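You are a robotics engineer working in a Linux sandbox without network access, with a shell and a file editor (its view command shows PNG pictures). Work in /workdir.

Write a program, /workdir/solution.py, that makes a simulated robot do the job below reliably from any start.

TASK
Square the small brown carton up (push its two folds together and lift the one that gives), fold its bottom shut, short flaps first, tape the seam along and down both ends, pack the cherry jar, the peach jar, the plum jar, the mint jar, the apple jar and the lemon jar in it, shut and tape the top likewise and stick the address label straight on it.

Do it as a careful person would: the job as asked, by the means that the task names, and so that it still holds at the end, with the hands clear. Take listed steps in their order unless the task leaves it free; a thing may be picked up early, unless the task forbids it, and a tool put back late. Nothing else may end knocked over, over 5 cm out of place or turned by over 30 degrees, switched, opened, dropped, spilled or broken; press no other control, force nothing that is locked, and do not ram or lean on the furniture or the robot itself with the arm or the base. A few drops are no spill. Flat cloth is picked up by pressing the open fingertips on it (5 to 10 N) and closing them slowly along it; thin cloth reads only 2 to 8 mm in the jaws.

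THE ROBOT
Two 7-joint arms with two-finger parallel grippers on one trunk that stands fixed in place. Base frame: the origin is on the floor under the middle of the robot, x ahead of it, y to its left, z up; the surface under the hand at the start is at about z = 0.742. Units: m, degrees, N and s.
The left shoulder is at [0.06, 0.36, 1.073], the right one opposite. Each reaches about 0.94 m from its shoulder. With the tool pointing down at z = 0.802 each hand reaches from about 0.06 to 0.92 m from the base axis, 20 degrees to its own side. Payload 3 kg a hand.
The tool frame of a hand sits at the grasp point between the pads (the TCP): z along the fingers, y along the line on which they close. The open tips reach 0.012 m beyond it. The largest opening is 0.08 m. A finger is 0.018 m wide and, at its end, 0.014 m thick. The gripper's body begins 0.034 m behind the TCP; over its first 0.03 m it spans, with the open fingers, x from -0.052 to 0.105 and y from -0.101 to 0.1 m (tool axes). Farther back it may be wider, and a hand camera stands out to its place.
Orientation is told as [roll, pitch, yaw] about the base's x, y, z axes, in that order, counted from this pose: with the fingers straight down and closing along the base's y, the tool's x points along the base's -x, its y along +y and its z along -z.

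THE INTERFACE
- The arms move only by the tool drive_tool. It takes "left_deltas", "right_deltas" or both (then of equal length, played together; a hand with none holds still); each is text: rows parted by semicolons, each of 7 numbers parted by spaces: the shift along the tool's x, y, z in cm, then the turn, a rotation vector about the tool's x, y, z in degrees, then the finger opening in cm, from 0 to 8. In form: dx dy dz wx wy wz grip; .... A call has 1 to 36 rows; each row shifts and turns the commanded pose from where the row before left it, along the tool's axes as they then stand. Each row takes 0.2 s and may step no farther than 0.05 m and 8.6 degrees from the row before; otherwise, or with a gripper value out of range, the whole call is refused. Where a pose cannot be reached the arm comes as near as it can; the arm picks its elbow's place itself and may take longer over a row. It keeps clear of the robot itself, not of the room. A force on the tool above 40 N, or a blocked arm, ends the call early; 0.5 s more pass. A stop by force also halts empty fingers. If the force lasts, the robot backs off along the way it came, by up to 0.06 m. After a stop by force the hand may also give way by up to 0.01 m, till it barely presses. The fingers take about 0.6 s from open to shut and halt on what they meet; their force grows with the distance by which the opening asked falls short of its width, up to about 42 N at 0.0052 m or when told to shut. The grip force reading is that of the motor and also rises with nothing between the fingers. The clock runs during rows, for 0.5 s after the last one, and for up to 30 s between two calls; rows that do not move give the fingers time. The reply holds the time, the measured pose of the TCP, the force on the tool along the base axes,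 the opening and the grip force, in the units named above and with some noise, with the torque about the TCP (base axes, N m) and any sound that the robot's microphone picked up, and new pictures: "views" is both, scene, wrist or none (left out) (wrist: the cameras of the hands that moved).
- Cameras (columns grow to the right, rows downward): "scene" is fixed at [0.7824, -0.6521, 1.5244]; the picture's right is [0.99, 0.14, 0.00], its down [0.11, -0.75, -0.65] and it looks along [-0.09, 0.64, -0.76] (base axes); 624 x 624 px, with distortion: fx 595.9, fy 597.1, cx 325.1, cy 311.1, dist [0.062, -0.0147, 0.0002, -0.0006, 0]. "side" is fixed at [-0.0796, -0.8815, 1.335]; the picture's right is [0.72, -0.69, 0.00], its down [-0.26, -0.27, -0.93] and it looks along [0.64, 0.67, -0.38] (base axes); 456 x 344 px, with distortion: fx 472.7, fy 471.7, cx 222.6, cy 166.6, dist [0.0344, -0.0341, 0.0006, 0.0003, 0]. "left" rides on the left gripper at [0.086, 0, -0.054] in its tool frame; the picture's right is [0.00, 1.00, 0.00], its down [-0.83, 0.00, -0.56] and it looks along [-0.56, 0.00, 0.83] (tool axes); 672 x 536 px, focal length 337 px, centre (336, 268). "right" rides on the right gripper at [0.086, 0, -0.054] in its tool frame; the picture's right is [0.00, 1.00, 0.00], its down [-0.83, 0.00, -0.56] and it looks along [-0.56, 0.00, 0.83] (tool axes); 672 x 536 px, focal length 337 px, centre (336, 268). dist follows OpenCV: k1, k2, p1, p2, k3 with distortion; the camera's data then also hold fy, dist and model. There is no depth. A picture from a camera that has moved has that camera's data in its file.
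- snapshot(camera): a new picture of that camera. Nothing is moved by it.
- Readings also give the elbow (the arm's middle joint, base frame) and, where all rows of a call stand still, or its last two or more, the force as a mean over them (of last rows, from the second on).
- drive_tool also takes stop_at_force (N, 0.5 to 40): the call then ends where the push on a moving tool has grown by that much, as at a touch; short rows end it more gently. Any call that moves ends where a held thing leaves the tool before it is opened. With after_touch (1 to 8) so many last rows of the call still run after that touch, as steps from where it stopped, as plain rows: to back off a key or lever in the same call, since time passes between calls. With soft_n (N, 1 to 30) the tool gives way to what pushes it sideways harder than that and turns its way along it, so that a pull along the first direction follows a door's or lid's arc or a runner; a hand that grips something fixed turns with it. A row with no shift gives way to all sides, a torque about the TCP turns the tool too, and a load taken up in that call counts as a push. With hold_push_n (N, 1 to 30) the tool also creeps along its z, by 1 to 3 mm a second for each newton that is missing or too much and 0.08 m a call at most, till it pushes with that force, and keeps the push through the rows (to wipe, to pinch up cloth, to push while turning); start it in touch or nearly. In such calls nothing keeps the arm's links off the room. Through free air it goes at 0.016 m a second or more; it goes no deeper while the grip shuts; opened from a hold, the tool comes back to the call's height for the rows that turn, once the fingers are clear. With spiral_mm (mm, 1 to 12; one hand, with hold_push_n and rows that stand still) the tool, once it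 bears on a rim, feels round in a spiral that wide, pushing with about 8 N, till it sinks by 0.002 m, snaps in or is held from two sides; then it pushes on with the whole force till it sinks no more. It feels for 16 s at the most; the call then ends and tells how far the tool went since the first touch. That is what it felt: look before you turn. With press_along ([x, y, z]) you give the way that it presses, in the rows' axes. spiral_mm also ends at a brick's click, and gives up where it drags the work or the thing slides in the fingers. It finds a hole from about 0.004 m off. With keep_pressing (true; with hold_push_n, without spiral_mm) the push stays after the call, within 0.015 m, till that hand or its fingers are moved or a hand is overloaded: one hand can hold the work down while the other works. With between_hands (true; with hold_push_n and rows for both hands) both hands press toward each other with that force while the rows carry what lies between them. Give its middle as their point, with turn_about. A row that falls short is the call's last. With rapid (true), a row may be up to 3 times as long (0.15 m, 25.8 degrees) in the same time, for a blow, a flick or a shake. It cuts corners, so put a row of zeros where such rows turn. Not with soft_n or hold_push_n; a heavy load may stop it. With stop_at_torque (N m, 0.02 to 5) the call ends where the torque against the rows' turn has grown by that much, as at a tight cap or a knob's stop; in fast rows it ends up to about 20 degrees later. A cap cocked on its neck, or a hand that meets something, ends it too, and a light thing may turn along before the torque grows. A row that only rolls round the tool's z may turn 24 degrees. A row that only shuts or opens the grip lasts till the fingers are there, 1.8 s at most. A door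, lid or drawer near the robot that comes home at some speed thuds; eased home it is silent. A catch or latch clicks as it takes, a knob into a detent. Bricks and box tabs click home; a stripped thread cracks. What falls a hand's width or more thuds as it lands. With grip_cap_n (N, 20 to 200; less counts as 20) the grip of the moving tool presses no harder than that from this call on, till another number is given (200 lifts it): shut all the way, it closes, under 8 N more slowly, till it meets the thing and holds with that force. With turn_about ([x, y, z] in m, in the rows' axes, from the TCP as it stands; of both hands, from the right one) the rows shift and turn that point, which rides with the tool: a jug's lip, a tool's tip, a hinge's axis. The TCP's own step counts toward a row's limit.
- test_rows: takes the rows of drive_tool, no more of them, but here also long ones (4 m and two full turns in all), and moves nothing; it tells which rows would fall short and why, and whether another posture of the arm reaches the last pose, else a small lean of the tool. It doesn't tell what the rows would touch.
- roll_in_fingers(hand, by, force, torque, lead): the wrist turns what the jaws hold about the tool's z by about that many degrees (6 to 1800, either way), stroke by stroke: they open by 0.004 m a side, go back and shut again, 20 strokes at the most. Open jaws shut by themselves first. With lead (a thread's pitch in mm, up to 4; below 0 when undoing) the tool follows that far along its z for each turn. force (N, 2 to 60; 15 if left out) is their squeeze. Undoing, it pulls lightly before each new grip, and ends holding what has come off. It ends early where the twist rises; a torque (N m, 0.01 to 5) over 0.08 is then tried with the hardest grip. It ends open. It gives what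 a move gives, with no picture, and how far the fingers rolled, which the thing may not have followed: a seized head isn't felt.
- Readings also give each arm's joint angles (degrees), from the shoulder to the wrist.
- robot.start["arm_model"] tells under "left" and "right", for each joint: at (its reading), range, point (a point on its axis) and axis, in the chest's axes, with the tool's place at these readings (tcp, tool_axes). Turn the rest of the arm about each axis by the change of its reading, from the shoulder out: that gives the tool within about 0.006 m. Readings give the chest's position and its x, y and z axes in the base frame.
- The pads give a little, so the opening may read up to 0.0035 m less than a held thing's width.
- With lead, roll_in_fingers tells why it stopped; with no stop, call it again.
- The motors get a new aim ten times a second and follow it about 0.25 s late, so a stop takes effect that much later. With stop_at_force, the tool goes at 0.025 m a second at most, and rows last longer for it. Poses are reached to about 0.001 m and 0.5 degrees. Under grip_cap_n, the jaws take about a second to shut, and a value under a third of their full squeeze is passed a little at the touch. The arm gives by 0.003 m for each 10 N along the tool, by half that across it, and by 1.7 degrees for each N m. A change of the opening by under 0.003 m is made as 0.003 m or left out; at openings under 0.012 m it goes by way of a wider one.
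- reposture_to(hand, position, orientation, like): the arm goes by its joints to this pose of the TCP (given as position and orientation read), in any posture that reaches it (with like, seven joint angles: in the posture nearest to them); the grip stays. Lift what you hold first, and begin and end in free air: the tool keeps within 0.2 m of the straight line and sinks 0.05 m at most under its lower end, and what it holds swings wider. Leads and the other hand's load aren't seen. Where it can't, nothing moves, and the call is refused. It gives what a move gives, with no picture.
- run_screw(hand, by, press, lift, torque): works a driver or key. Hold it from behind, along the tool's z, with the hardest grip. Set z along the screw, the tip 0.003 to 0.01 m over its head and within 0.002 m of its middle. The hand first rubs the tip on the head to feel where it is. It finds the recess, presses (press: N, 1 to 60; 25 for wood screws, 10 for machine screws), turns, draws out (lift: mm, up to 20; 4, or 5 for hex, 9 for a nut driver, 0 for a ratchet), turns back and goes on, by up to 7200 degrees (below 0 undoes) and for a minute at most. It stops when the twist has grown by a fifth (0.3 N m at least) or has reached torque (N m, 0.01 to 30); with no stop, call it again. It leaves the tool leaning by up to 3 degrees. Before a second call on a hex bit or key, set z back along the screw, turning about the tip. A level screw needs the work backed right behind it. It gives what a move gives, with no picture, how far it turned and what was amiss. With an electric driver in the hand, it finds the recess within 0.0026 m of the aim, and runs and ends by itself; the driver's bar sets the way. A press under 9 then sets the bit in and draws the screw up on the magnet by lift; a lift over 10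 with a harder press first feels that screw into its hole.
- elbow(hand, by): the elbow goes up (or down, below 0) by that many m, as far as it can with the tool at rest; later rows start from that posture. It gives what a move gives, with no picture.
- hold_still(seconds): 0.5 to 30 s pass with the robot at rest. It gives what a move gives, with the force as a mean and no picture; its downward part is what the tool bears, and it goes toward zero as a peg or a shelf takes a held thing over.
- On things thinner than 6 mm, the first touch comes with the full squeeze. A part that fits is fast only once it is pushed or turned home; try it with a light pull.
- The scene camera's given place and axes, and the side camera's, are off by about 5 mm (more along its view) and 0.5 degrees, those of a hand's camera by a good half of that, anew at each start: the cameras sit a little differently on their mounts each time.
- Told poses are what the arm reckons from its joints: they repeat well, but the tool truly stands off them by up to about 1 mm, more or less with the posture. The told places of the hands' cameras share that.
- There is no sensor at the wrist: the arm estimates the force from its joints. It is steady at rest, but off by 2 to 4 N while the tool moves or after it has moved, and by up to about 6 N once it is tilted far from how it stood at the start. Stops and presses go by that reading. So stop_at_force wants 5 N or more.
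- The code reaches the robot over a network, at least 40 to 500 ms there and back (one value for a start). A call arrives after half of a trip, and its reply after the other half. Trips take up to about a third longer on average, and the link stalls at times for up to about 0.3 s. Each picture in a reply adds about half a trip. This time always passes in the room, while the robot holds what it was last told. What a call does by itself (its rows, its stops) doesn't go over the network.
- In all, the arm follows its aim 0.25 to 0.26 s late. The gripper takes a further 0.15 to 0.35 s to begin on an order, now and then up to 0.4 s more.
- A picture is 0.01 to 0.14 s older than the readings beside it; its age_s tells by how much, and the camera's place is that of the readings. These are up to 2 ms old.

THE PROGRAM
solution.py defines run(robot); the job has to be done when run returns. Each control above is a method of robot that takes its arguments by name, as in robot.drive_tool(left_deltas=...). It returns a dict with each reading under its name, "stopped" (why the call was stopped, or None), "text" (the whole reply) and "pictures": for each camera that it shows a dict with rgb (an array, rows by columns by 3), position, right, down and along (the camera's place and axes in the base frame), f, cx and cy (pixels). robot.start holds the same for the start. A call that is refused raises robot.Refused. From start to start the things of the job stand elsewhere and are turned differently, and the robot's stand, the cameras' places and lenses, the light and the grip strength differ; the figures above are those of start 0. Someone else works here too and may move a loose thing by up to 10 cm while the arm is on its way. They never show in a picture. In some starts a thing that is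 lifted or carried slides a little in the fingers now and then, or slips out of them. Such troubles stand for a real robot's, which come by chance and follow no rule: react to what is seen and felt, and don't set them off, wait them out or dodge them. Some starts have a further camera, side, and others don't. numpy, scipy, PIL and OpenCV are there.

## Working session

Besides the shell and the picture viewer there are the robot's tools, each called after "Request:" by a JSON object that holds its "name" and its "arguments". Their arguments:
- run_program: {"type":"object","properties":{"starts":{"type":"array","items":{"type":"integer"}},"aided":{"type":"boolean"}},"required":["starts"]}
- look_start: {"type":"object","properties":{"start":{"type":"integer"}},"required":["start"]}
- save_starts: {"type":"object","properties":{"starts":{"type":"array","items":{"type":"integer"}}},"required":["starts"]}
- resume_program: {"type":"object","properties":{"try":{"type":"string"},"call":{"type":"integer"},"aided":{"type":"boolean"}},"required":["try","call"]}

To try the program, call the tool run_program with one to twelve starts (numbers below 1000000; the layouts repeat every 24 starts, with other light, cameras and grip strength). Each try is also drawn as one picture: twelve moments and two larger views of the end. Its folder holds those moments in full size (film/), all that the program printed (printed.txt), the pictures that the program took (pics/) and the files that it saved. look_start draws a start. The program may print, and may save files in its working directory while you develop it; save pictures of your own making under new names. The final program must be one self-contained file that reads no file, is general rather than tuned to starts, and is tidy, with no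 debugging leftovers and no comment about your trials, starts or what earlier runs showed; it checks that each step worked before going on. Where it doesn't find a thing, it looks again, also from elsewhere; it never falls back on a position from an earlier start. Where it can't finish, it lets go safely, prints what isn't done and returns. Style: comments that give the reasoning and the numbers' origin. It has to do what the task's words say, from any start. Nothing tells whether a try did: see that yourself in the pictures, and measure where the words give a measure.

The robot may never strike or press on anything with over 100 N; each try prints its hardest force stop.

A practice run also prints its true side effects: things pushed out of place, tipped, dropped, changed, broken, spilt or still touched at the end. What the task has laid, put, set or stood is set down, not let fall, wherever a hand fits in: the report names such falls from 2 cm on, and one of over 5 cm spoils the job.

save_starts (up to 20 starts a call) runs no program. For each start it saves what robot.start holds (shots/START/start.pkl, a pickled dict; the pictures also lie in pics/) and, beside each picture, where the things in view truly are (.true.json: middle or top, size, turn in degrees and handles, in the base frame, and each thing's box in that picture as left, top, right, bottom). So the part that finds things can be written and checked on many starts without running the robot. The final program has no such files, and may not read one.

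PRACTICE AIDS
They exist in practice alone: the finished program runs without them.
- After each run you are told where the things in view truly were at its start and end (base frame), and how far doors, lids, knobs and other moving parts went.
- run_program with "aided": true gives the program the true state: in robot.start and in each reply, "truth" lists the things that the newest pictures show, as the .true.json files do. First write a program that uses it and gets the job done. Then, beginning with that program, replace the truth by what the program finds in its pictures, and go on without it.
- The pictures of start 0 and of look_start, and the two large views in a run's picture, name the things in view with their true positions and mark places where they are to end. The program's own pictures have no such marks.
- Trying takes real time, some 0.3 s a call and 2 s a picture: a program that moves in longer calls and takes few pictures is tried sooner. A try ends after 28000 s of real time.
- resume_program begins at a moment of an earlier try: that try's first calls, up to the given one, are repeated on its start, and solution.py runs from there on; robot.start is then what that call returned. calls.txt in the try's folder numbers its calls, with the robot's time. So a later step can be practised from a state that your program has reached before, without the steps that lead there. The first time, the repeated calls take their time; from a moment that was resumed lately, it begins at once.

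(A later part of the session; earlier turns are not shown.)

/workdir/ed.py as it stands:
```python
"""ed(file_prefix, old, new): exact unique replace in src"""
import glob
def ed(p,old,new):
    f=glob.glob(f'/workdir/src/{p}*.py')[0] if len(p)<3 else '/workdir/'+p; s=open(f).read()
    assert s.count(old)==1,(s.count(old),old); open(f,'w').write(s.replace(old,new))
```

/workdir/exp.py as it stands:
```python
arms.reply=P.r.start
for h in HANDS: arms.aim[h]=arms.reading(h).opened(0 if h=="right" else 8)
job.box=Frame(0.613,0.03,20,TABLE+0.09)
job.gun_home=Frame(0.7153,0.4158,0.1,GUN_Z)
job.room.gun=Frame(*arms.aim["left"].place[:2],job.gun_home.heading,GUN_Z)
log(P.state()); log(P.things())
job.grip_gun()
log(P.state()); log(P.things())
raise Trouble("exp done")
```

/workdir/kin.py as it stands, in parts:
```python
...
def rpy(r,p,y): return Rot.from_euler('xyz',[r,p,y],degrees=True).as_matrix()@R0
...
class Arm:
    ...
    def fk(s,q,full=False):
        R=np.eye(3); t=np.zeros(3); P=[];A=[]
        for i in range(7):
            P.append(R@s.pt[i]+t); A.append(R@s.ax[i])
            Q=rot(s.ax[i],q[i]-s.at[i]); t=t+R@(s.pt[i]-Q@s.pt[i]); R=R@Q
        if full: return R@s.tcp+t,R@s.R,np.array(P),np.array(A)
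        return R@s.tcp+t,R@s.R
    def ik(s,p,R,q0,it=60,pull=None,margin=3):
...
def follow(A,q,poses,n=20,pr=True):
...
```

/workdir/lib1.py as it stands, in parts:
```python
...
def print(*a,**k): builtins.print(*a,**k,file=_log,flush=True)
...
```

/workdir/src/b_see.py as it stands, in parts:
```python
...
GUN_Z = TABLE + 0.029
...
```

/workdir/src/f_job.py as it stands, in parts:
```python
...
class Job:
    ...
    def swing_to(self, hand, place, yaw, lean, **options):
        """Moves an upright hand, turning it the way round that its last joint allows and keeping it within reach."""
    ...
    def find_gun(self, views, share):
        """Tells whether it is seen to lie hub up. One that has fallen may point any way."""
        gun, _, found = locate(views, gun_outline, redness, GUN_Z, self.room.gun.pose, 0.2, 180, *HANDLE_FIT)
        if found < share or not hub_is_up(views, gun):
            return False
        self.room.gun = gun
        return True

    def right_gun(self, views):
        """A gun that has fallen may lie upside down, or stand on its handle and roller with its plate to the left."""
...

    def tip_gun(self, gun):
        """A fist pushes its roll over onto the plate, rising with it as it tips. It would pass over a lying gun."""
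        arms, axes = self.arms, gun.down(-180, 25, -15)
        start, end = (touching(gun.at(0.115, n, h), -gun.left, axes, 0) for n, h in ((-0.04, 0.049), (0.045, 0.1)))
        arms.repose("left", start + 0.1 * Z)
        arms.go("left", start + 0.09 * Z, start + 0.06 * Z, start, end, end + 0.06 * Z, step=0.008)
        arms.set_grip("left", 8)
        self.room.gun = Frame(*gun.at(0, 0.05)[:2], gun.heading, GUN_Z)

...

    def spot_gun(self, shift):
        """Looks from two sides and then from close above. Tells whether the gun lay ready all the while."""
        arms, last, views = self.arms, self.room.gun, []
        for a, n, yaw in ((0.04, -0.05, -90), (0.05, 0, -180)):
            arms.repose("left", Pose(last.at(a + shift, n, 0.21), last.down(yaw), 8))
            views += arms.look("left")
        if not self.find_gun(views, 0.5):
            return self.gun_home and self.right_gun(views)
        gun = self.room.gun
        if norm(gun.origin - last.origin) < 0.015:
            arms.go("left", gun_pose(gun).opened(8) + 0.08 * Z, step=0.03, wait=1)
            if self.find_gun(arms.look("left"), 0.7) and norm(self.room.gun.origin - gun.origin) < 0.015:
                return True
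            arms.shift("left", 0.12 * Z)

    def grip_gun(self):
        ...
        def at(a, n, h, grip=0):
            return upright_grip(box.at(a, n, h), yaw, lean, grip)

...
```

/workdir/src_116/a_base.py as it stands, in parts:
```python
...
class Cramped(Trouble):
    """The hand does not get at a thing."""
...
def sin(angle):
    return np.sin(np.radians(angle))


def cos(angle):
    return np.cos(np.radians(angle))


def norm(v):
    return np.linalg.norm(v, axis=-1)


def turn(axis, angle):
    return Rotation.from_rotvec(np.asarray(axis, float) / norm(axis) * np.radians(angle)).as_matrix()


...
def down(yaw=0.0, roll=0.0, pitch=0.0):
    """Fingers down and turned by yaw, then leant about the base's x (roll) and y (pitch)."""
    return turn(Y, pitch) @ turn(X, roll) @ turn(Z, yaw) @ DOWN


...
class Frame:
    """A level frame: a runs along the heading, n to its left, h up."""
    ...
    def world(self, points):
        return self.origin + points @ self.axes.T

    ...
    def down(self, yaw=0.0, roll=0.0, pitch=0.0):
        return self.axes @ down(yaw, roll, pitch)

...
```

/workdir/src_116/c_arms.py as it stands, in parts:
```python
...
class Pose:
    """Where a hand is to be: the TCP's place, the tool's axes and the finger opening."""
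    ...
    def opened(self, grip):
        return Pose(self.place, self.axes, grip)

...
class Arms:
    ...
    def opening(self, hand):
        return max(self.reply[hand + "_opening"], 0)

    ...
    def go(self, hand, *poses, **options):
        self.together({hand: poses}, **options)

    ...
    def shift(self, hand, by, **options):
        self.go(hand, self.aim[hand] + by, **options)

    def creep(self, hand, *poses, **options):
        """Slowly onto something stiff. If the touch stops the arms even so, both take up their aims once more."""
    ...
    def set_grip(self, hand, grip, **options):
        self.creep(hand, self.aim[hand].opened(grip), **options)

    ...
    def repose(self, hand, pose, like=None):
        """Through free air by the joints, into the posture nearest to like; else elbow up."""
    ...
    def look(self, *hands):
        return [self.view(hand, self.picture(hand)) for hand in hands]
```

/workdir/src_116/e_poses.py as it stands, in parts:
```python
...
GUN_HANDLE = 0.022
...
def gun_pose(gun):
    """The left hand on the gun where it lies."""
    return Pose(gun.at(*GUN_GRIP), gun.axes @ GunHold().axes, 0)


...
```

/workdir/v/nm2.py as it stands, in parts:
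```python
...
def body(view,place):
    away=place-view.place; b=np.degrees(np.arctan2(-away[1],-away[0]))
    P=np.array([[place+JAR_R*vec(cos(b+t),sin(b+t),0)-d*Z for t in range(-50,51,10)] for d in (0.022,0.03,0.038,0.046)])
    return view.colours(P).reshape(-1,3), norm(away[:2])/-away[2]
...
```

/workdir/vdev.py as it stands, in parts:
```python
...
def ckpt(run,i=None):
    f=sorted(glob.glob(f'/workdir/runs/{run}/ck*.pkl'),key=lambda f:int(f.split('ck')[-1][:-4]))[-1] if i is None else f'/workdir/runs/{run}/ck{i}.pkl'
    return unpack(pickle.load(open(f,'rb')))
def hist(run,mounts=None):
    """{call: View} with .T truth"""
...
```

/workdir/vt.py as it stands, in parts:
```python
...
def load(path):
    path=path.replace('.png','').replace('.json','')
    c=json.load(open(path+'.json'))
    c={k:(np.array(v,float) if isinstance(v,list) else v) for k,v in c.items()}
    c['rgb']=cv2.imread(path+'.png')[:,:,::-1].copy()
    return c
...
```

```bash
cd /workdir && cut -c1-230 runs/120_start146/log.txt | sed 's/cherr.*addre/../'
```

```text
TRUTH box 0.5940 0.0290 0.7890 psi 20.3 GUN [0.825, 0.332, 0.788] [0.734, 0.332, 0.76] y0.0 t90 age 0
addre 0.769,-0.335,0.817 y-98.0 t0 red t 0.734,0.332,0.760 y0.0 t90
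2 spot_gun:1607 RP |l 0.807,0.365,0.981 lag 0.4,-0.5,0.1 F -1,2,-0 g79.4/0 q0,42,-1,70,1,69,-90 
4 spot_gun:1607 RP |l 0.817,0.415,0.981 lag 0.1,-0.3,0.1 F -1,1,-0 g79.4/0 q-21,48,28,64,-21,73,-175 
  LOC find_gun:1554 gun_outline 0.7424 0.3371 0.3 [0.019] share 0.38
  LOC right_gun:1563 plate_outline 0.8069 0.4164 0.1 [] share 0.23
  LOC right_gun:1566 handle_outline 0.7405 0.3354 -2.0 [0.] share 0.64
6 tip_gun:1574 RP |l 0.853,0.273,0.918 lag 0.7,-0.5,-0.4 F 0,2,-2 g79.4/0 q30,55,-30,67,-4,52,-162 
        TRUTH box 0.5940 0.0290 0.7890 psi 20.3 GUN [0.825, 0.332, 0.788] [0.734, 0.332, 0.76] y0.0 t90 age 0
8 tip_gun:1575  |l 0.855,0.358,0.930 lag 0.1,-1.0,0.4 F -0,1,-1 g0.0/22 q23,52,-28,72,-6,47,-168 
        TRUTH box 0.5940 0.0290 0.7890 psi 20.3 GUN [0.827, 0.355, 0.788] [0.737, 0.343, 0.76] y8.0 t90 age 0
10 tip_gun:1576  |l 0.855,0.358,0.930 lag 0.3,-0.6,-0.1 F -1,1,-1 g79.8/0 q23,52,-28,72,-6,47,-168 
        TRUTH box 0.5940 0.0290 0.7890 psi 20.3 GUN [0.827, 0.355, 0.788] [0.737, 0.343, 0.76] y8.0 t90 age 0
12 spot_gun:1607 RP |l 0.741,0.335,0.981 lag 0.5,-0.4,0.0 F -0,3,-0 g79.8/0 q2,28,0,93,-0,59,-90 
14 spot_gun:1607 RP |l 0.752,0.385,0.982 lag 0.0,-0.3,0.6 F -0,-1,-0 g79.8/0 q-14,31,14,89,-8,61,-179 
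  LOC find_gun:1554 gun_outline 0.7428 0.3414 8.1 [0.016] share 0.45
  LOC right_gun:1563 plate_outline 0.8709 0.3031 -175.0 [] share 0.20
  LOC right_gun:1566 handle_outline 0.7451 0.3406 6.9 [0.] share 0.68
16 tip_gun:1574 RP |l 0.865,0.296,0.918 lag 0.4,-0.6,-0.4 F 0,1,-1 g79.8/0 q19,59,-18,55,-15,62,-152 
        TRUTH box 0.5940 0.0290 0.7890 psi 20.3 GUN [0.827, 0.355, 0.788] [0.737, 0.343, 0.76] y8.0 t90 age 0
18 tip_gun:1575  |l 0.855,0.381,0.930 lag 0.6,-0.8,0.2 F -2,-0,-2 g0.0/24 q15,52,-19,67,-16,54,-157 
        TRUTH box 0.5940 0.0290 0.7890 psi 20.3 GUN [0.82, 0.397, 0.788] [0.736, 0.362, 0.76] y23.0 t90 age 0
20 tip_gun:1576  |l 0.856,0.380,0.930 lag 0.9,-1.0,-0.0 F -2,1,-1 g79.8/0 q15,52,-19,67,-16,54,-157 
        TRUTH box 0.5940 0.0290 0.7890 psi 20.3 GUN [0.82, 0.397, 0.788] [0.736, 0.362, 0.76] y23.0 t90 age 0
22 spot_gun:1607 RP |l 0.805,0.347,0.981 lag -0.0,-0.7,0.3 F -0,0,-1 g79.8/0 q1,41,0,71,-0,68,-82 
24 spot_gun:1607 RP |l 0.809,0.399,0.981 lag 0.5,0.0,-0.4 F -0,1,0 g79.8/0 q-13,44,15,68,-11,70,-171 
  LOC find_gun:1554 gun_outline 0.7466 0.3650 26.2 [0.018] share 0.39
  LOC right_gun:1563 plate_outline 0.7428 0.3897 13.2 [] share 0.35
  LOC right_gun:1566 handle_outline 0.7419 0.3644 20.1 [0.] share 0.74
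26 tip_gun:1574 RP |l 0.869,0.349,0.919 lag 0.2,0.1,0.4 F 0,1,0 g79.8/0 q17,68,-26,41,-5,73,-148 
        TRUTH box 0.5940 0.0290 0.7890 psi 20.3 GUN [0.82, 0.397, 0.788] [0.736, 0.362, 0.76] y23.0 t90 age 0
28 tip_gun:1575  |l 0.840,0.428,0.930 lag 0.7,-0.6,-0.0 F -2,1,-1 g0.0/24 q18,54,-28,66,-7,60,-152 
        TRUTH box 0.5940 0.0290 0.7890 psi 20.3 GUN [0.802, 0.435, 0.788] [0.73, 0.38, 0.76] y37.0 t90 age 0
30 tip_gun:1576  |l 0.840,0.429,0.930 lag 0.4,-0.4,0.4 F 0,1,0 g80.2/0 q18,54,-28,66,-7,60,-152 
        TRUTH box 0.5940 0.0290 0.7890 psi 20.3 GUN [0.802, 0.435, 0.788] [0.73, 0.38, 0.76] y37.0 t90 age 0
32 spot_gun:1607 RP |l 0.761,0.371,0.982 lag 0.7,0.0,0.5 F 0,1,-1 g80.2/0 q-2,32,1,87,-0,61,-71 
34 spot_gun:1607 RP |l 0.753,0.421,0.981 lag 0.4,-0.2,-0.1 F -1,1,-1 g80.2/0 q-12,31,9,88,-5,61,-162 
  LOC find_gun:1554 gun_outline 0.7368 0.3838 41.2 [0.017] share 0.36
  LOC right_gun:1563 plate_outline 0.7258 0.4177 19.1 [] share 0.28
  LOC right_gun:1566 handle_outline 0.7342 0.3833 36.1 [0.] share 0.61
== TROUBLE the left arm finds no way ['<module>:7', 'grip_gun:1621', 'spot_gun:1610', 'right_gun:1568', 'tip_gun:1574', 'repose:700']
    TRUTH box 0.5940 0.0295 0.7890 psi 20.6 GUN [0.802, 0.435, 0.788] [0.73, 0.38, 0.76] y37.0 t90 age 0
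    addre 0.769,-0.335,0.817 y-98.0 t0 red t 0.730,0.380,0.760 y37.0 t90
```

```bash
cd /workdir && python3 - <<'E'
s=open('src/f_job.py').read()
i=s.index('    def tip_gun(self, gun):'); j=s.index('    def spot_gun(self, shift):')
new='''    def grip_handle_end(self, gun, yaw):
        arms, pose = self.arms, Pose(gun.at(-0.04, 0, -0.006), gun.down(yaw), 6)
        arms.repose("left", pose + 0.12 * Z)
        arms.go("left", pose + 0.06 * Z, pose + 0.02 * Z, step=0.015)
        arms.creep("left", pose)
        arms.set_grip("left", 0, grip_cap_n=200)

    def tip_gun(self, gun):
        """Rolls it well past its balance at 27 degrees. Let go, it sinks onto its plate."""
        arms, aside = self.arms, min(self.room.wall - 0.18 - gun.origin[1], 0) * Y
        self.grip_handle_end(gun, 0)
        # The hand also leans back, or its wrist would meet the wall. It rises to make room for its body.
        rolled = Pose(gun.at(-0.035, 0, 0.05) + aside, turn(gun.along, -42) @ gun.down(0, 0, -45), 0)
        arms.go("left", arms.aim["left"] + 0.03 * Z + aside, rolled, step=0.01, swing=4)
        arms.set_grip("left", 6)
        free = Pose(rolled.world(-0.04 * Z), rolled.axes, 6)
        arms.go("left", free, Pose(free.place + 0.1 * Z, gun.down(), 8), step=0.015)
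        self.room.gun = Frame(*(gun.origin + aside)[:2], gun.heading, GUN_Z)

    def turn_gun_over(self, gun):
        """Lifts it by the end of its handle till it hangs in the fingers, and lays it down by its other face."""
        arms, home, length = self.arms, self.gun_home, 0.285  # from the fingers to its nose
        yaw = 180 * (cos(gun.heading - 135) > cos(45))  # the last joint does not get round to 135 degrees

        def laying(pitch):
            """The hand goes round the nose till that can slide. Its lean brings the hanging gun past the vertical."""
            place = home.at(max(length * (cos(35) - cos(pitch)), 0) - 0.04, 0, length * sin(pitch))
            return Pose(place, home.down(yaw - 180, 0, -min(pitch, 50)), 0)

        self.grip_handle_end(gun, yaw)
        arms.shift("left", (length + 0.04) * Z + 0.08 * gun.along, step=0.012)
        self.swing_to("left", home.at(0.05, 0, length + 0.04), home.heading + yaw - 180, 0, step=0.02)
        arms.go("left", laying(85) + 0.04 * Z, step=0.02, swing=4)
        arms.go("left", *map(laying, range(85, 0, -5)), step=0.01)
        arms.creep("left", laying(0))
        arms.set_grip("left", 6)
        arms.go("left", laying(0).opened(6) + 0.05 * Z, laying(0).opened(8) + 0.2 * Z)
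        self.room.gun = home

'''
open('src/f_job.py','w').write(s[:i]+new+s[j:])
E
python3 - <<'E'
from vdev import *
import glob
for d in sorted(glob.glob('runs/116_start*')):
    c=ckpt(d[5:],1)['room']; print(d[-3:], c['gun'].pose, round(c['wall'],3), round(c['wall']-c['gun'].pose[1],3))
print((turn(X,-42)@Frame(0,0,0,0).down(0,0,-45))[:,2])
E
sed -i 's/^job.box=.*/&; job.room.wall=WALL/' exp.py; sed -i "s/WALL/$(python3 -c "
from vdev import *
print(round(ckpt('116_start218',1)['room']['wall'],3))")/" exp.py; cat exp.py | sed -n 3p
TRACE=tip_gun EXP=exp.py ./mk 11
```

```text
211 [ 0.7029  0.4203 -7.0862] 0.587 0.167
212 [0.6725 0.4209 2.0654] 0.589 0.169
213 [0.6692 0.4654 9.4782] 0.692 0.226
214 [  0.6656   0.4145 -12.6109] 0.591 0.176
215 [0.6685 0.3654 9.518 ] 0.586 0.22
216 [0.6683 0.3159 8.1915] 0.541 0.225
217 [0.7119 0.4828 6.5017] 0.687 0.204
218 [0.7153 0.4158 0.0994] 0.588 0.172
219 [ 0.7428  0.4179 -4.6474] 0.589 0.171
220 [ 0.7249  0.4491 -7.1564] 0.641 0.192
221 [0.7583 0.3324 5.0752] 0.535 0.203
222 [0.6792 0.5175 8.1347] 0.689 0.171
[ 0.7071 -0.4731 -0.5255]
job.box=Frame(0.613,0.03,20,TABLE+0.09); job.room.wall=0.588
```

Request:
{"name": "resume_program", "arguments": {"try": "098_start146", "call": 419, "aided": true}}

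```text
start 146: the program ran to its end; ended at 898 s after 12 calls; force stops 0; side effects: gift carton front top is still touched; gift gun is still touched; picture: runs/121_start146/film.png
truly, at the start (base frame, m): small brown carton middle [0.644, 0.108, 0.744], turned -89.0 degrees; cherry jar middle [0.597, 0.316, 0.77], turned 15.0 degrees; small brown carton inside top [0.604, 0.107, 0.82], turned -89.0 degrees; peach jar middle [0.686, 0.281, 0.77], turned -89.0 degrees; plum jar middle [0.786, 0.285, 0.77], turned -80.0 degrees; mint jar middle [0.66, -0.287, 0.77], turned -102.0 degrees; apple jar middle [0.563, -0.225, 0.77], turned 66.0 degrees; lemon jar middle [0.804, -0.217, 0.77], turned -120.0 degrees; address label middle [0.769, -0.335, 0.817], turned -98.0 degrees; small brown carton right bottom flap middle [0.567, -0.074, 0.746], turned to -0.0 degrees (shut 90.0, open 0.0); small brown carton back bottom flap middle [0.563, -0.044, 0.753], turned to 0.0 degrees (shut 90.0, open 0.0); small brown carton left bottom flap middle [0.563, 0.136, 0.75], turned to 0.0 degrees (shut 90.0, open 0.0); small brown carton right wall middle [0.647, -0.073, 0.746], turned to 2.0 degrees (shut 90.0, open 0.0); small brown carton front bottom flap middle [0.56, 0.106, 0.744], turned to 0.0 degrees (shut 90.0, open 0.0); small brown carton back wall middle [0.646, -0.042, 0.753], turned to 178.0 degrees (shut 90.0, open 0.0); small brown carton left wall middle [0.643, 0.138, 0.75], turned to 2.0 degrees (shut 90.0, open 0.0)
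truly, at the end (base frame, m): small brown carton middle [0.622, -0.043, 0.789], turned -160.0 degrees; address label middle [0.769, -0.335, 0.817], turned -98.0 degrees; small brown carton front top flap middle [0.608, -0.007, 0.835], turned to 90.2 degrees (shut 90.0, open 0.0); small brown carton left top flap middle [0.659, 0.053, 0.831], turned to 89.9 degrees (shut 90.0, open 0.0); small brown carton back top flap middle [0.58, 0.065, 0.835], turned to 90.2 degrees (shut 90.0, open 0.0); small brown carton front bottom flap middle [0.608, -0.007, 0.744], turned to 90.0 degrees (shut 90.0, open 0.0); small brown carton right wall middle [0.494, -0.008, 0.789], turned to 89.1 degrees (shut 90.0, open 0.0); small brown carton left wall middle [0.694, 0.066, 0.789], turned to 89.1 degrees (shut 90.0, open 0.0); red tape gun middle [0.832, 0.331, 0.812], turned 1.0 degrees; small brown carton back wall middle [0.566, 0.101, 0.789], turned to 90.9 degrees (shut 90.0, open 0.0); carton leaflet middle [0.974, 0.02, 0.875], turned -90.0 degrees; label feeder middle [0.795, -0.339, 0.779], turned -98.0 degrees
truly, parts that move: small brown carton right bottom flap turns from 90 (shut) to 0 (open) degrees: -0 at the start, -0 to -0 on the way, -0 at the end; small brown carton back bottom flap turns from 90 (shut) to 0 (open) degrees: 0 at the start, 0 to 90 on the way, 90 at the end; small brown carton left bottom flap turns from 90 (shut) to 0 (open) degrees: 0 at the start, 0 to 0 on the way, 0 at the end; small brown carton right wall turns from 90 (shut) to 0 (open) degrees: 2 at the start, 2 to 89.1 on the way, 89.1 at the end; small brown carton front bottom flap turns from 90 (shut) to 0 (open) degrees: 0 at the start, 0 to 90 on the way, 90 at the end; small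 brown carton back wall turns from 90 (shut) to 0 (open) degrees: 178 at the start, 90.9 to 178 on the way, 90.9 at the end; small brown carton left wall turns from 90 (shut) to 0 (open) degrees: 2 at the start, 2 to 89.1 on the way, 89.1 at the end; small brown carton front top flap turns from 90 (shut) to 0 (open) degrees: 90.2 at the start, 90.2 to 90.2 on the way, 90.2 at the end
```

```bash
cd /workdir && cut -c1-230 runs/121_start146/log.txt | sed 's/cherr.*addre/../'
```

```text
TRUTH box 0.5940 0.0290 0.7890 psi 20.3 GUN [0.825, 0.332, 0.788] [0.734, 0.332, 0.76] y0.0 t90 age 0
addre 0.769,-0.335,0.817 y-98.0 t0 red t 0.734,0.332,0.760 y0.0 t90
2 spot_gun:1613 RP |l 0.807,0.365,0.981 lag 0.6,-0.4,-0.1 F -1,2,0 g79.4/0 q0,42,-1,70,1,68,-91 
4 spot_gun:1613 RP |l 0.817,0.414,0.981 lag 0.4,-0.8,-0.2 F -1,0,-0 g79.4/0 q-21,49,28,63,-22,73,-175 
  LOC find_gun:1554 gun_outline 0.7427 0.3356 2.3 [0.019] share 0.40
  LOC right_gun:1563 plate_outline 0.6728 0.4246 -14.4 [] share 0.22
  LOC right_gun:1566 handle_outline 0.7398 0.3355 -1.9 [0.] share 0.58
6 grip_handle_end:1572 RP |l 0.700,0.336,0.879 lag 0.5,-0.5,0.0 F 0,1,-2 g79.4/0 q2,30,-0,107,0,44,0 
7 grip_handle_end:1573  |l 0.700,0.337,0.779 lag 0.1,-0.4,0.3 F -1,1,0 g60.4/0 q2,41,-0,105,0,34,0 
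8 grip_handle_end:1574  |l 0.700,0.337,0.759 lag 0.1,-0.4,0.2 F -2,0,2 g60.4/0 q2,44,-0,104,0,32,0 
9 grip_handle_end:1575  |l 0.700,0.337,0.759 lag 0.1,-0.4,0.0 F -2,-1,0 g33.8/32 q2,43,-0,104,0,32,0 
10 tip_gun:1583  |l 0.702,0.321,0.806 lag -2.7,-15.6,-8.8 F 0,2,-3 g33.8/31 q-39,48,44,121,24,-4,-29 STOP stopped in row 15 (left hand): the arm was blocked (forearm on something outside); the commanded pose is now the measured on
        TRUTH box 0.5940 0.0290 0.7890 psi 20.3 GUN [0.832, 0.331, 0.812] [0.738, 0.321, 0.801] y1.0 t63 age 0
== TROUBLE stopped in row 15 (left hand): the arm was blocked (forearm on something outside); the commanded pose is now t ['<module>:7', 'grip_gun:1627', 'spot_gun:1616', 'right_gun:1568', 'tip_gun:1583', 'go:620', 'together:644',
    TRUTH box 0.5940 0.0290 0.7890 psi 20.3 GUN [0.832, 0.331, 0.812] [0.738, 0.321, 0.801] y1.0 t63 age 0
    addre 0.769,-0.335,0.817 y-98.0 t0 red t 0.738,0.321,0.801 y1.0 t63
```

```bash
cd /workdir && ls runs/121_start146/film | tail -4; python3 - <<'E'
from PIL import Image
ims=[]
for r in ('119','121'):
    m=Image.open(f'/workdir/runs/{r}_start146/film.png'); print(m.size); w,h=m.size
    ims.append(m.crop((0,int(h*0.58),w,h)))
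W=max(i.size[0] for i in ims); out=Image.new('RGB',(W,sum(i.size[1] for i in ims))); y=0
for i in ims: out.paste(i,(0,y)); y+=i.size[1]
out.thumbnail((1300,1300)); out.save('/workdir/v/m.png')
E
```

```text
08_898s.png
09_898s.png
10_898s.png
11_898s.png
(1280, 1000)
(1280, 1000)
```

View /workdir/v/m.png

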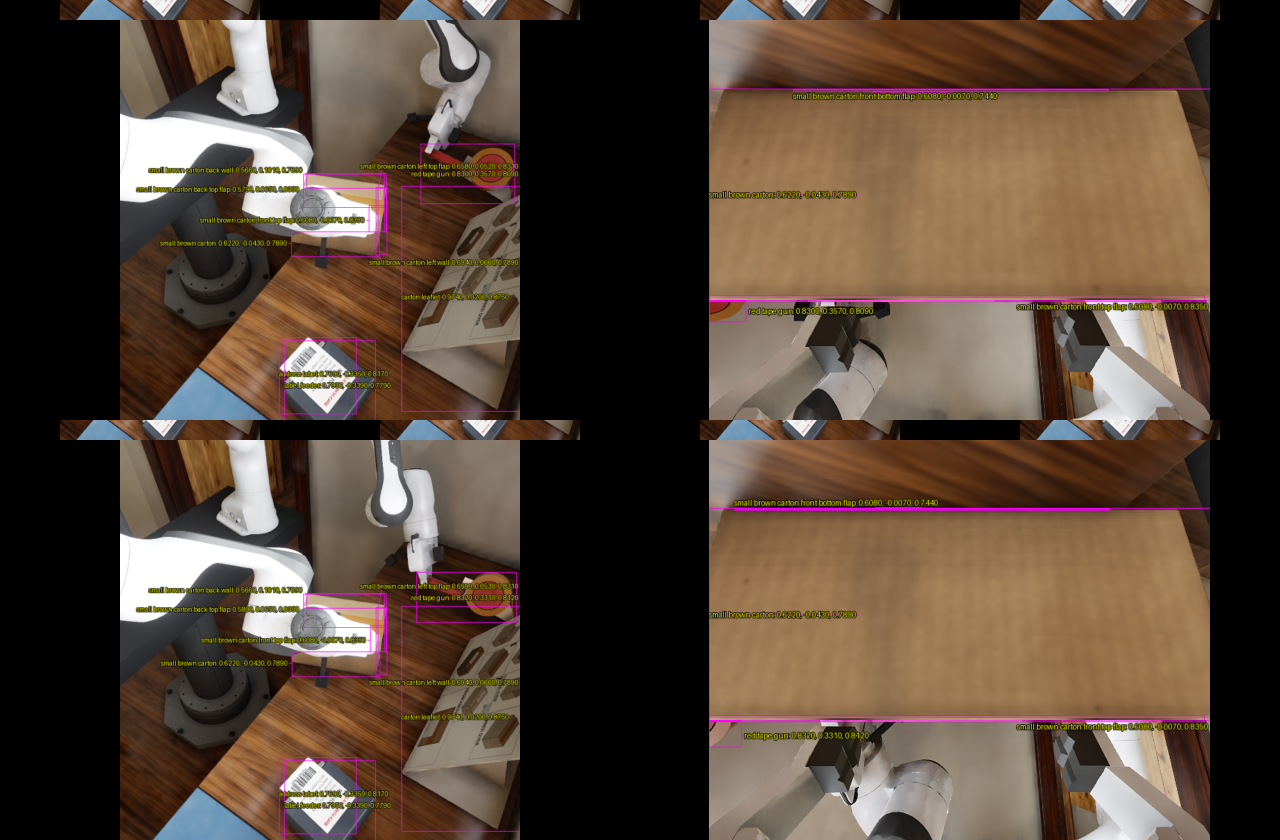

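```bash
cd /workdir && sed -n 1,60p kin.py | cut -c1-220; grep -n "^def " sim.py | cut -c1-200
```

```text
import numpy as np, pickle
from scipy.spatial.transform import Rotation as Rot
from scipy.optimize import least_squares
R0=np.diag([-1.,1.,-1.]); X,Y,Z=np.eye(3)
def rpy(r,p,y): return Rot.from_euler('xyz',[r,p,y],degrees=True).as_matrix()@R0
def rot(ax,deg):
    ax=np.asarray(ax,float); ax=ax/np.linalg.norm(ax); a=np.radians(deg)
    K=np.array([[0,-ax[2],ax[1]],[ax[2],0,-ax[0]],[-ax[1],ax[0],0]]); return np.eye(3)+np.sin(a)*K+(1-np.cos(a))*K@K
S=pickle.load(open('/workdir/shots/0/start.pkl','rb'))
class Arm:
    def __init__(s,h,start=S):
        m=start['arm_model'][h]; c=np.array(start['chest position'])
        s.at=np.array(m['at']); s.lim=np.array(m['range']); s.pt=np.array(m['point'])+c; s.ax=np.array(m['axis']); s.tcp=np.array(m['tcp'])+c; s.R=np.array(m['tool_axes']).T
        u,_,vt=np.linalg.svd(s.R); s.R=u@vt; s.h=h
    def fk(s,q,full=False):
        R=np.eye(3); t=np.zeros(3); P=[];A=[]
        for i in range(7):
            P.append(R@s.pt[i]+t); A.append(R@s.ax[i])
            Q=rot(s.ax[i],q[i]-s.at[i]); t=t+R@(s.pt[i]-Q@s.pt[i]); R=R@Q
        if full: return R@s.tcp+t,R@s.R,np.array(P),np.array(A)
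        return R@s.tcp+t,R@s.R
    def ik(s,p,R,q0,it=60,pull=None,margin=3):
        q=np.array(q0,float)
        for k in range(it):
            p1,R1,P,A=s.fk(q,True)
            e=np.r_[p-p1,0.3*Rot.from_matrix(R@R1.T).as_rotvec()]
            if np.linalg.norm(e)<2e-4 and (pull is None or k>20): return q,True
            J=np.vstack([np.cross(A,p1-P).T,0.3*A.T])
            lo=q<=s.lim[:,0]+margin+1e-6; hi=q>=s.lim[:,1]-margin-1e-6
            for _ in range(2):
                Jp=J.T@np.linalg.inv(J@J.T+1e-4*np.eye(6)); d=Jp@e
                if pull is not None and k<=20: d+=0.3*(np.eye(7)-Jp@J)@np.radians(pull-q)
                bad=(lo&(d<0))|(hi&(d>0))
                if not bad.any(): break
                J=J.copy(); J[:,bad]=0
            d*=min(1,0.4/np.abs(d).max()); q=np.clip(q+np.degrees(d),s.lim[:,0]+margin,s.lim[:,1]-margin)
        return q,False
    def all(s,p,R,n=40,seed=0):
        rng=np.random.default_rng(seed); out=[]
        for _ in range(n):
            q0=rng.uniform(s.lim[:,0],s.lim[:,1]); q0[1]=abs(q0[1])*0.8; q0[0]*=0.5
            q,ok=s.ik(np.array(p,float),R,q0)
            if ok: out.append((q,s.fk(q,True)[2]))
        return out
    def report(s,p,R,n=60,k=8):
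        o=[(q,P) for q,P in s.all(p,R,n) if abs(q[0])<125]
        o.sort(key=lambda a:a[1][3][1])
        for q,P in o[::max(1,len(o)//k)]: print('   ',np.round(q).astype(int),'elbow',np.round(P[3],2),'wrist',np.round(P[4],2))
        if not o: print('    none')
def frame(z,x):
    z=np.array(z,float);z/=np.linalg.norm(z);x=np.array(x,float);x=x-z*(x@z);x/=np.linalg.norm(x);return np.stack([x,np.cross(z,x),z],1)
def follow(A,q,poses,n=20,pr=True):
    q=np.array(q,float); p0,Ra=A.fk(q); out=[]
    for p,R in poses:
        rv=Rot.from_matrix(R@Ra.T).as_rotvec(); good=True; ey=[]; mg=99; jump=0
        for t in np.linspace(0,1,n+1)[1:]:
            q1,ok=A.ik(p0+(np.array(p)-p0)*t,Rot.from_rotvec(rv*t).as_matrix()@Ra,q); good&=ok; jump=max(jump,np.abs(q1-q).max()); q=q1
            P=A.fk(q,True)[2]; ey.append(abs(P[2:4,1]).max()); mg=min(mg,np.minimum(q-A.lim[:,0],A.lim[:,1]-q).min()); out.append(q)
        p0,Ra=np.array(p),R
        if pr: print('  ',np.round(q).astype(int),'ok' if good else 'FAIL','elbow',np.round(P[3],2),'max|y| %.2f margin %d jump %d'%(max(ey),mg,jump))
6:def boxpts(x,y,z,d=0.008):
12:def _body():
17:def fingers(g):
20:def links(A,q):
82:def clear(ql,qr,extra=None,g=(0.022,0.08)):
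84:def why(ql,qr,g=(0.08,0.08),extra=None):
```

```bash
cd /workdir && timeout 200 python3 - <<'E'
from kin import *
np.set_printoptions(precision=3,suppress=True,linewidth=200)
A=Arm('left')
for q in ([-32,50,25,95,33,58,-37],[-39,48,44,121,24,-4,-29]):
    p,R,P,ax=A.fk(q,True); print(p,R[:,2],'elbow',P[3],'wrist',P[4],P[5],P[6])
E
grep -n "right_joint\|joint angles" runs/121_start146/printed.txt | head -2; python3 - <<'E'
import pickle
H=pickle.load(open('/workdir/runs/121_start146/hist.pkl','rb')); r=H[-1][2]; print(r['right_joint angles'],r['right_elbow'],r['right_position'])
E
```

```text
[0.698 0.362 0.802] [-0.04  -0.751 -0.659] elbow [0.324 0.484 1.219] wrist [0.636 0.485 0.979] [0.636 0.485 0.979] [0.702 0.437 0.868]
[0.698 0.313 0.802] [ 0.452 -0.401 -0.797] elbow [0.309 0.488 1.24 ] wrist [0.537 0.341 0.957] [0.537 0.341 0.957] [0.653 0.354 0.882]
[-24.1, 51.4, 51.9, 107.6, -0.2, 38.5, -94.7] [0.3408, -0.415, 1.23] [0.6165, -0.0385, 0.8515]
```

```bash
cd /workdir && timeout 200 python3 - <<'E'
from kin import *
np.set_printoptions(precision=3,suppress=True,linewidth=200)
A=Arm('left')
for x,y in ((0.7,0.336),(0.64,0.42),(0.66,0.28)):
  for like in ([35,40,-35,105,-30,50,30],[50,45,-50,105,-40,55,45]):
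    q,ok=A.ik(np.array([x,y,0.88]),rpy(0,0,0),like,pull=np.array(like,float)); print(x,y,np.round(q),ok,A.fk(q,True)[2][3])
    follow(A,q,[((x,y,0.76),rpy(0,0,0)),((x,y,0.815),rpy(-42,0,0))])
E
```

```text
0.7 0.336 [ 14.  30. -12. 107.   9.  44.  -3.] True [0.286 0.323 1.306]
   [ 11  44  -9 104  12  33  -5] ok elbow [0.33 0.32 1.24] max|y| 0.32 margin 55 jump 0
   [-20  43  15 100  41  53 -37] ok elbow [0.32 0.43 1.25] max|y| 0.43 margin 55 jump 2
0.7 0.336 [ 19.  31. -18. 106.  13.  45.  -6.] True [0.285 0.31  1.304]
   [ 16  45 -14 104  18  34  -9] ok elbow [0.33 0.3  1.24] max|y| 0.31 margin 54 jump 0
   [-14  42   9  99  45  55 -40] ok elbow [0.33 0.42 1.25] max|y| 0.42 margin 55 jump 1
0.64 0.42 [ 11.  22. -18. 120.  11.  39. -13.] True [0.254 0.346 1.335]
   [  8  38 -12 117  17  27 -17] ok elbow [0.32 0.34 1.27] max|y| 0.35 margin 53 jump 0
   [-23  37   8 109  43  57 -47] ok elbow [0.3  0.45 1.28] max|y| 0.45 margin 56 jump 2
0.64 0.42 [ 18.  23. -24. 120.  15.  39. -16.] True [0.256 0.333 1.333]
   [ 12  38 -17 117  23  28 -21] ok elbow [0.32 0.33 1.27] max|y| 0.33 margin 54 jump 0
   [-17  36   1 108  47  60 -49] ok elbow [0.3  0.43 1.28] max|y| 0.43 margin 57 jump 2
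0.66 0.28 [ 21.  25. -13. 115.   9.  41.   2.] True [0.26  0.305 1.325]
   [ 18  40 -10 112  13  29  -1] ok elbow [0.32 0.29 1.26] max|y| 0.31 margin 58 jump 0
   [-18  37  18 111  46  46 -39] ok elbow [0.31 0.41 1.28] max|y| 0.42 margin 59 jump 2
0.66 0.28 [ 27.  26. -20. 115.  13.  41.  -1.] True [0.258 0.292 1.323]
   [ 23  40 -14 112  19  30  -5] ok elbow [0.31 0.28 1.26] max|y| 0.30 margin 58 jump 0
   [-11  36  10 110  51  49 -42] ok elbow [0.31 0.39 1.28] max|y| 0.39 margin 59 jump 2
```

```bash
cd /workdir && python3 - <<'E'
from ed import ed
ed('f','''    def grip_handle_end(self, gun, yaw):
        arms, pose = self.arms, Pose(gun.at(-0.04, 0, -0.006), gun.down(yaw), 6)
        arms.repose("left", pose + 0.12 * Z)''','''    def grip_handle_end(self, gun, yaw, like=None):
        arms, pose = self.arms, Pose(gun.at(-0.04, 0, -0.006), gun.down(yaw), 6)
        arms.repose("left", pose + 0.12 * Z, like)''')
ed('f','''        arms, aside = self.arms, min(self.room.wall - 0.18 - gun.origin[1], 0) * Y
        self.grip_handle_end(gun, 0)
        # The hand also leans back, or its wrist would meet the wall. It rises to make room for its body.
        rolled = Pose(gun.at(-0.035, 0, 0.05) + aside, turn(gun.along, -42) @ gun.down(0, 0, -45), 0)
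''','''        arms, aside = self.arms, min(self.room.wall - 0.21 - gun.origin[1], 0) * Y
        self.grip_handle_end(gun, 0, (45, 45, -45, 105, 45, 55, gun.heading - 25))  # the elbow will swing to the wall
        rolled = Pose(gun.at(-0.04, 0, 0.035) + aside, gun.down(0, -42), 0)  # high enough for the gripper's body
''')
ed('f','arms.aim["left"] + 0.03 * Z + aside, rolled','arms.aim["left"] + 0.02 * Z + aside, rolled')
E
TRACE=tip_gun EXP=exp.py ./mk 11
```

```text
(no output)
```

Request:
{"name": "resume_program", "arguments": {"try": "098_start146", "call": 419, "aided": true}}

```text
start 146: the program ran to its end; ended at 931 s after 31 calls; force stops 0; side effects: gift carton front top is still touched; gift gun is still touched; picture: runs/122_start146/film.png
truly, at the start (base frame, m): small brown carton middle [0.644, 0.108, 0.744], turned -89.0 degrees; cherry jar middle [0.597, 0.316, 0.77], turned 15.0 degrees; small brown carton inside top [0.604, 0.107, 0.82], turned -89.0 degrees; peach jar middle [0.686, 0.281, 0.77], turned -89.0 degrees; plum jar middle [0.786, 0.285, 0.77], turned -80.0 degrees; mint jar middle [0.66, -0.287, 0.77], turned -102.0 degrees; apple jar middle [0.563, -0.225, 0.77], turned 66.0 degrees; lemon jar middle [0.804, -0.217, 0.77], turned -120.0 degrees; address label middle [0.769, -0.335, 0.817], turned -98.0 degrees; small brown carton right bottom flap middle [0.567, -0.074, 0.746], turned to -0.0 degrees (shut 90.0, open 0.0); small brown carton back bottom flap middle [0.563, -0.044, 0.753], turned to 0.0 degrees (shut 90.0, open 0.0); small brown carton left bottom flap middle [0.563, 0.136, 0.75], turned to 0.0 degrees (shut 90.0, open 0.0); small brown carton right wall middle [0.647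, -0.073, 0.746], turned to 2.0 degrees (shut 90.0, open 0.0); small brown carton front bottom flap middle [0.56, 0.106, 0.744], turned to 0.0 degrees (shut 90.0, open 0.0); small brown carton back wall middle [0.646, -0.042, 0.753], turned to 178.0 degrees (shut 90.0, open 0.0); small brown carton left wall middle [0.643, 0.138, 0.75], turned to 2.0 degrees (shut 90.0, open 0.0)
truly, at the end (base frame, m): small brown carton middle [0.622, -0.043, 0.789], turned -160.0 degrees; address label middle [0.769, -0.335, 0.817], turned -98.0 degrees; small brown carton front top flap middle [0.609, -0.007, 0.835], turned to 90.1 degrees (shut 90.0, open 0.0); red tape gun middle [0.827, 0.354, 0.771], turned 13.0 degrees; small brown carton left top flap middle [0.659, 0.053, 0.831], turned to 89.8 degrees (shut 90.0, open 0.0); small brown carton back top flap middle [0.579, 0.065, 0.835], turned to 90.1 degrees (shut 90.0, open 0.0); small brown carton front bottom flap middle [0.609, -0.007, 0.744], turned to 90.0 degrees (shut 90.0, open 0.0); small brown carton right wall middle [0.494, -0.008, 0.789], turned to 89.1 degrees (shut 90.0, open 0.0); small brown carton left wall middle [0.694, 0.066, 0.789], turned to 89.1 degrees (shut 90.0, open 0.0); small brown carton back wall middle [0.566, 0.101, 0.789], turned to 90.9 degrees (shut 90.0, open 0.0); carton leaflet middle [0.974, 0.02, 0.875], turned -90.0 degrees; label feeder middle [0.795, -0.339, 0.779], turned -98.0 degrees
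truly, parts that move: small brown carton right bottom flap turns from 90 (shut) to 0 (open) degrees: -0 at the start, -0 to -0 on the way, -0 at the end; small brown carton back bottom flap turns from 90 (shut) to 0 (open) degrees: 0 at the start, 0 to 90 on the way, 90 at the end; small brown carton left bottom flap turns from 90 (shut) to 0 (open) degrees: 0 at the start, 0 to 0 on the way, 0 at the end; small brown carton right wall turns from 90 (shut) to 0 (open) degrees: 2 at the start, 2 to 89.1 on the way, 89.1 at the end; small brown carton front bottom flap turns from 90 (shut) to 0 (open) degrees: 0 at the start, 0 to 90 on the way, 90 at the end; small brown carton back wall turns from 90 (shut) to 0 (open) degrees: 178 at the start, 90.9 to 178 on the way, 90.9 at the end; small brown carton left wall turns from 90 (shut) to 0 (open) degrees: 2 at the start, 2 to 89.1 on the way, 89.1 at the end; small brown carton front top flap turns from 90 (shut) to 0 (open) degrees: 90.2 at the start, 90.1 to 90.2 on the way, 90.1 at the end
```

```bash
cd /workdir && cut -c1-200 runs/122_start146/log.txt | sed 's/cherr.*addre/../; s/TRUTH box.*psi/../' | tail -n +8
```

```text
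6 grip_handle_end:1572 RP |l 0.702,0.335,0.879 lag 0.4,-0.6,0.3 F 0,-1,-1 g79.4/0 q44,41,-47,104,38,52,-23 
7 grip_handle_end:1573  |l 0.702,0.335,0.779 lag 1.0,-0.7,-0.1 F -2,-1,-0 g60.4/0 q38,51,-39,102,45,44,-27 
8 grip_handle_end:1574  |l 0.701,0.336,0.759 lag 0.2,-0.4,0.3 F -1,0,-0 g60.4/0 q37,53,-38,101,46,43,-28 
9 grip_handle_end:1575  |l 0.702,0.336,0.760 lag 0.4,-0.4,0.6 F -1,1,1 g34.2/32 q37,53,-38,101,46,43,-28 
10 tip_gun:1582  |l 0.701,0.335,0.800 lag -0.1,-0.7,0.3 F -1,-1,-4 g33.8/31 q11,48,-23,95,65,70,-49 
        .. 20.3 GUN [0.828, 0.338, 0.806] [0.734, 0.332, 0.796] y-3.0 t48 age 0
12 tip_gun:1583  |l 0.702,0.336,0.800 lag 0.7,0.0,0.1 F -1,-1,-1 g60.0/0 q11,48,-23,95,65,70,-49 
        .. 20.3 GUN [0.826, 0.356, 0.771] [0.739, 0.317, 0.771] y13.0 t0 age 0
14 tip_gun:1585  |l 0.702,0.363,0.929 lag -0.2,0.4,-0.5 F -1,0,-0 g80.2/0 q40,35,-46,104,30,55,-22 
        .. 20.3 GUN [0.826, 0.356, 0.771] [0.739, 0.317, 0.771] y13.0 t0 age 0
16 spot_gun:1612 RP |l 0.739,0.284,0.981 lag 0.1,0.1,0.2 F -1,0,-2 g80.2/0 q6,28,1,92,-0,60,-86 
18 spot_gun:1612 RP |l 0.751,0.334,0.981 lag -0.4,0.4,0.1 F 0,-1,0 g80.2/0 q-10,31,15,90,-9,61,-175 
  LOC find_gun:1554 gun_outline 0.7408 0.3156 13.2 [0.012] share 0.83
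20 spot_gun:1612 RP |l 0.810,0.280,0.981 lag -0.6,-0.3,-0.5 F -2,1,-2 g80.2/0 q7,44,-1,67,1,69,-71 
22 spot_gun:1612 RP |l 0.808,0.332,0.981 lag -0.7,0.4,-0.4 F -0,0,0 g80.2/0 q-1,42,4,70,-3,68,-163 
  LOC find_gun:1554 gun_outline 0.7416 0.3170 13.2 [0.011] share 0.66
24 spot_gun:1618  |l 0.790,0.329,0.840 lag -0.3,0.1,0.0 F 1,1,1 g80.2/0 q4,43,-1,96,-9,25,-156 
  LOC find_gun:1554 gun_outline 0.7410 0.3147 13.1 [0.012] share 0.90
26 grip_gun:1630  |l 0.790,0.326,0.780 lag -0.0,0.0,0.0 F -1,2,0 g50.2/0 q4,50,-1,94,-10,20,-155 
27 grip_gun:1631  |l 0.789,0.326,0.766 lag -0.5,0.2,-0.3 F -0,0,1 g50.2/0 q4,52,-1,93,-10,19,-155 
28 grip_gun:1632  |l 0.790,0.326,0.761 lag 0.1,0.1,0.7 F -0,-1,4 g50.2/0 q4,52,-1,92,-10,19,-155 
29 grip_gun:1633  |l 0.789,0.326,0.761 lag -0.7,-0.3,1.1 F -2,-0,8 g22.0/32 q4,52,-1,93,-10,20,-154 
.. 20.3 GUN [0.826, 0.354, 0.771] [0.739, 0.316, 0.771] y13.0 t0 age 0
addre 0.769,-0.335,0.817 y-98.0 t0 red t 0.739,0.316,0.771 y13.0 t0
== TROUBLE exp done ['<module>:9']
    .. 20.3 GUN [0.827, 0.354, 0.771] [0.739, 0.316, 0.771] y13.0 t0 age 0
    addre 0.769,-0.335,0.817 y-98.0 t0 red t 0.739,0.316,0.771 y13.0 t0
```

```bash
cd /workdir && python3 - <<'E'
from ed import ed
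ed('f','''    def grip_handle_end(self, gun, yaw, like=None):''','''    def grip_handle_end(self, gun, width, yaw, like=None):''')
ed('f','''        arms.set_grip("left", 0, grip_cap_n=200)

    def tip_gun''','''        arms.set_grip("left", 0, grip_cap_n=200)
        if abs(arms.opening("left") - width) > 0.004:
            arms.set_grip("left", 6)
            arms.shift("left", 0.2 * Z)
            raise Cramped("the tape gun does not lie as it seemed")

    def tip_gun''')
ed('f','''        self.grip_handle_end(gun, 0, (45, 45, -45, 105, 45, 55, gun.heading - 25))  # the elbow will swing to the wall
''','''        elbow_in = (45, 45, -45, 105, 45, 55, gun.heading - 25)  # like the wrist, it will swing toward the wall
        self.grip_handle_end(gun, 0.034, 0, elbow_in)
''')
ed('f','self.grip_handle_end(gun, yaw)','self.grip_handle_end(gun, GUN_HANDLE, yaw)')
ed('f','''            return self.gun_home and self.right_gun(views)
        gun = self.room.gun
        if norm(gun.origin - last.origin) < 0.015:
            arms.go("left", gun_pose(gun).opened(8) + 0.08 * Z, step=0.03, wait=1)
            if self.find_gun(arms.look("left"), 0.7) and norm(self.room.gun.origin - gun.origin) < 0.015:
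                return True
            arms.shift("left", 0.12 * Z)
''','''            if self.gun_home:  # it has left the fingers
                with suppress(Cramped):
                    self.right_gun(views)
            return False
        gun = self.room.gun
        if norm(gun.origin - last.origin) > 0.015:
            return False
        arms.go("left", gun_pose(gun).opened(8) + 0.08 * Z, step=0.03, wait=1)
        stays = self.find_gun(arms.look("left"), 0.7) and norm(self.room.gun.origin - gun.origin) < 0.015
        if not stays:
            arms.shift("left", 0.12 * Z)
        return stays
''')
E
grep -n "GUN_HANDLE =" src/*.py; awk 'length>120' src/*.py; cat fk; ./fk; grep -c LAYOUT /tmp/f.txt; grep -c TROUBLE /tmp/f.txt
```

```text
src/e_poses.py:94:GUN_HANDLE = 0.022
#!/bin/bash
# fk ARGS: fake.py on all layouts in two processes -> /tmp/f.txt
python3 fake.py "$@" 0 1 2 3 4 5 6 7 8 9 10 11 > /tmp/f1.txt 2>&1 & python3 fake.py "$@" 12 13 14 15 16 17 18 19 20 21 22 23 > /tmp/f2.txt 2>&1; wait; cat /tmp/f1.txt /tmp/f2.txt > /tmp/f.txt
24
0
```

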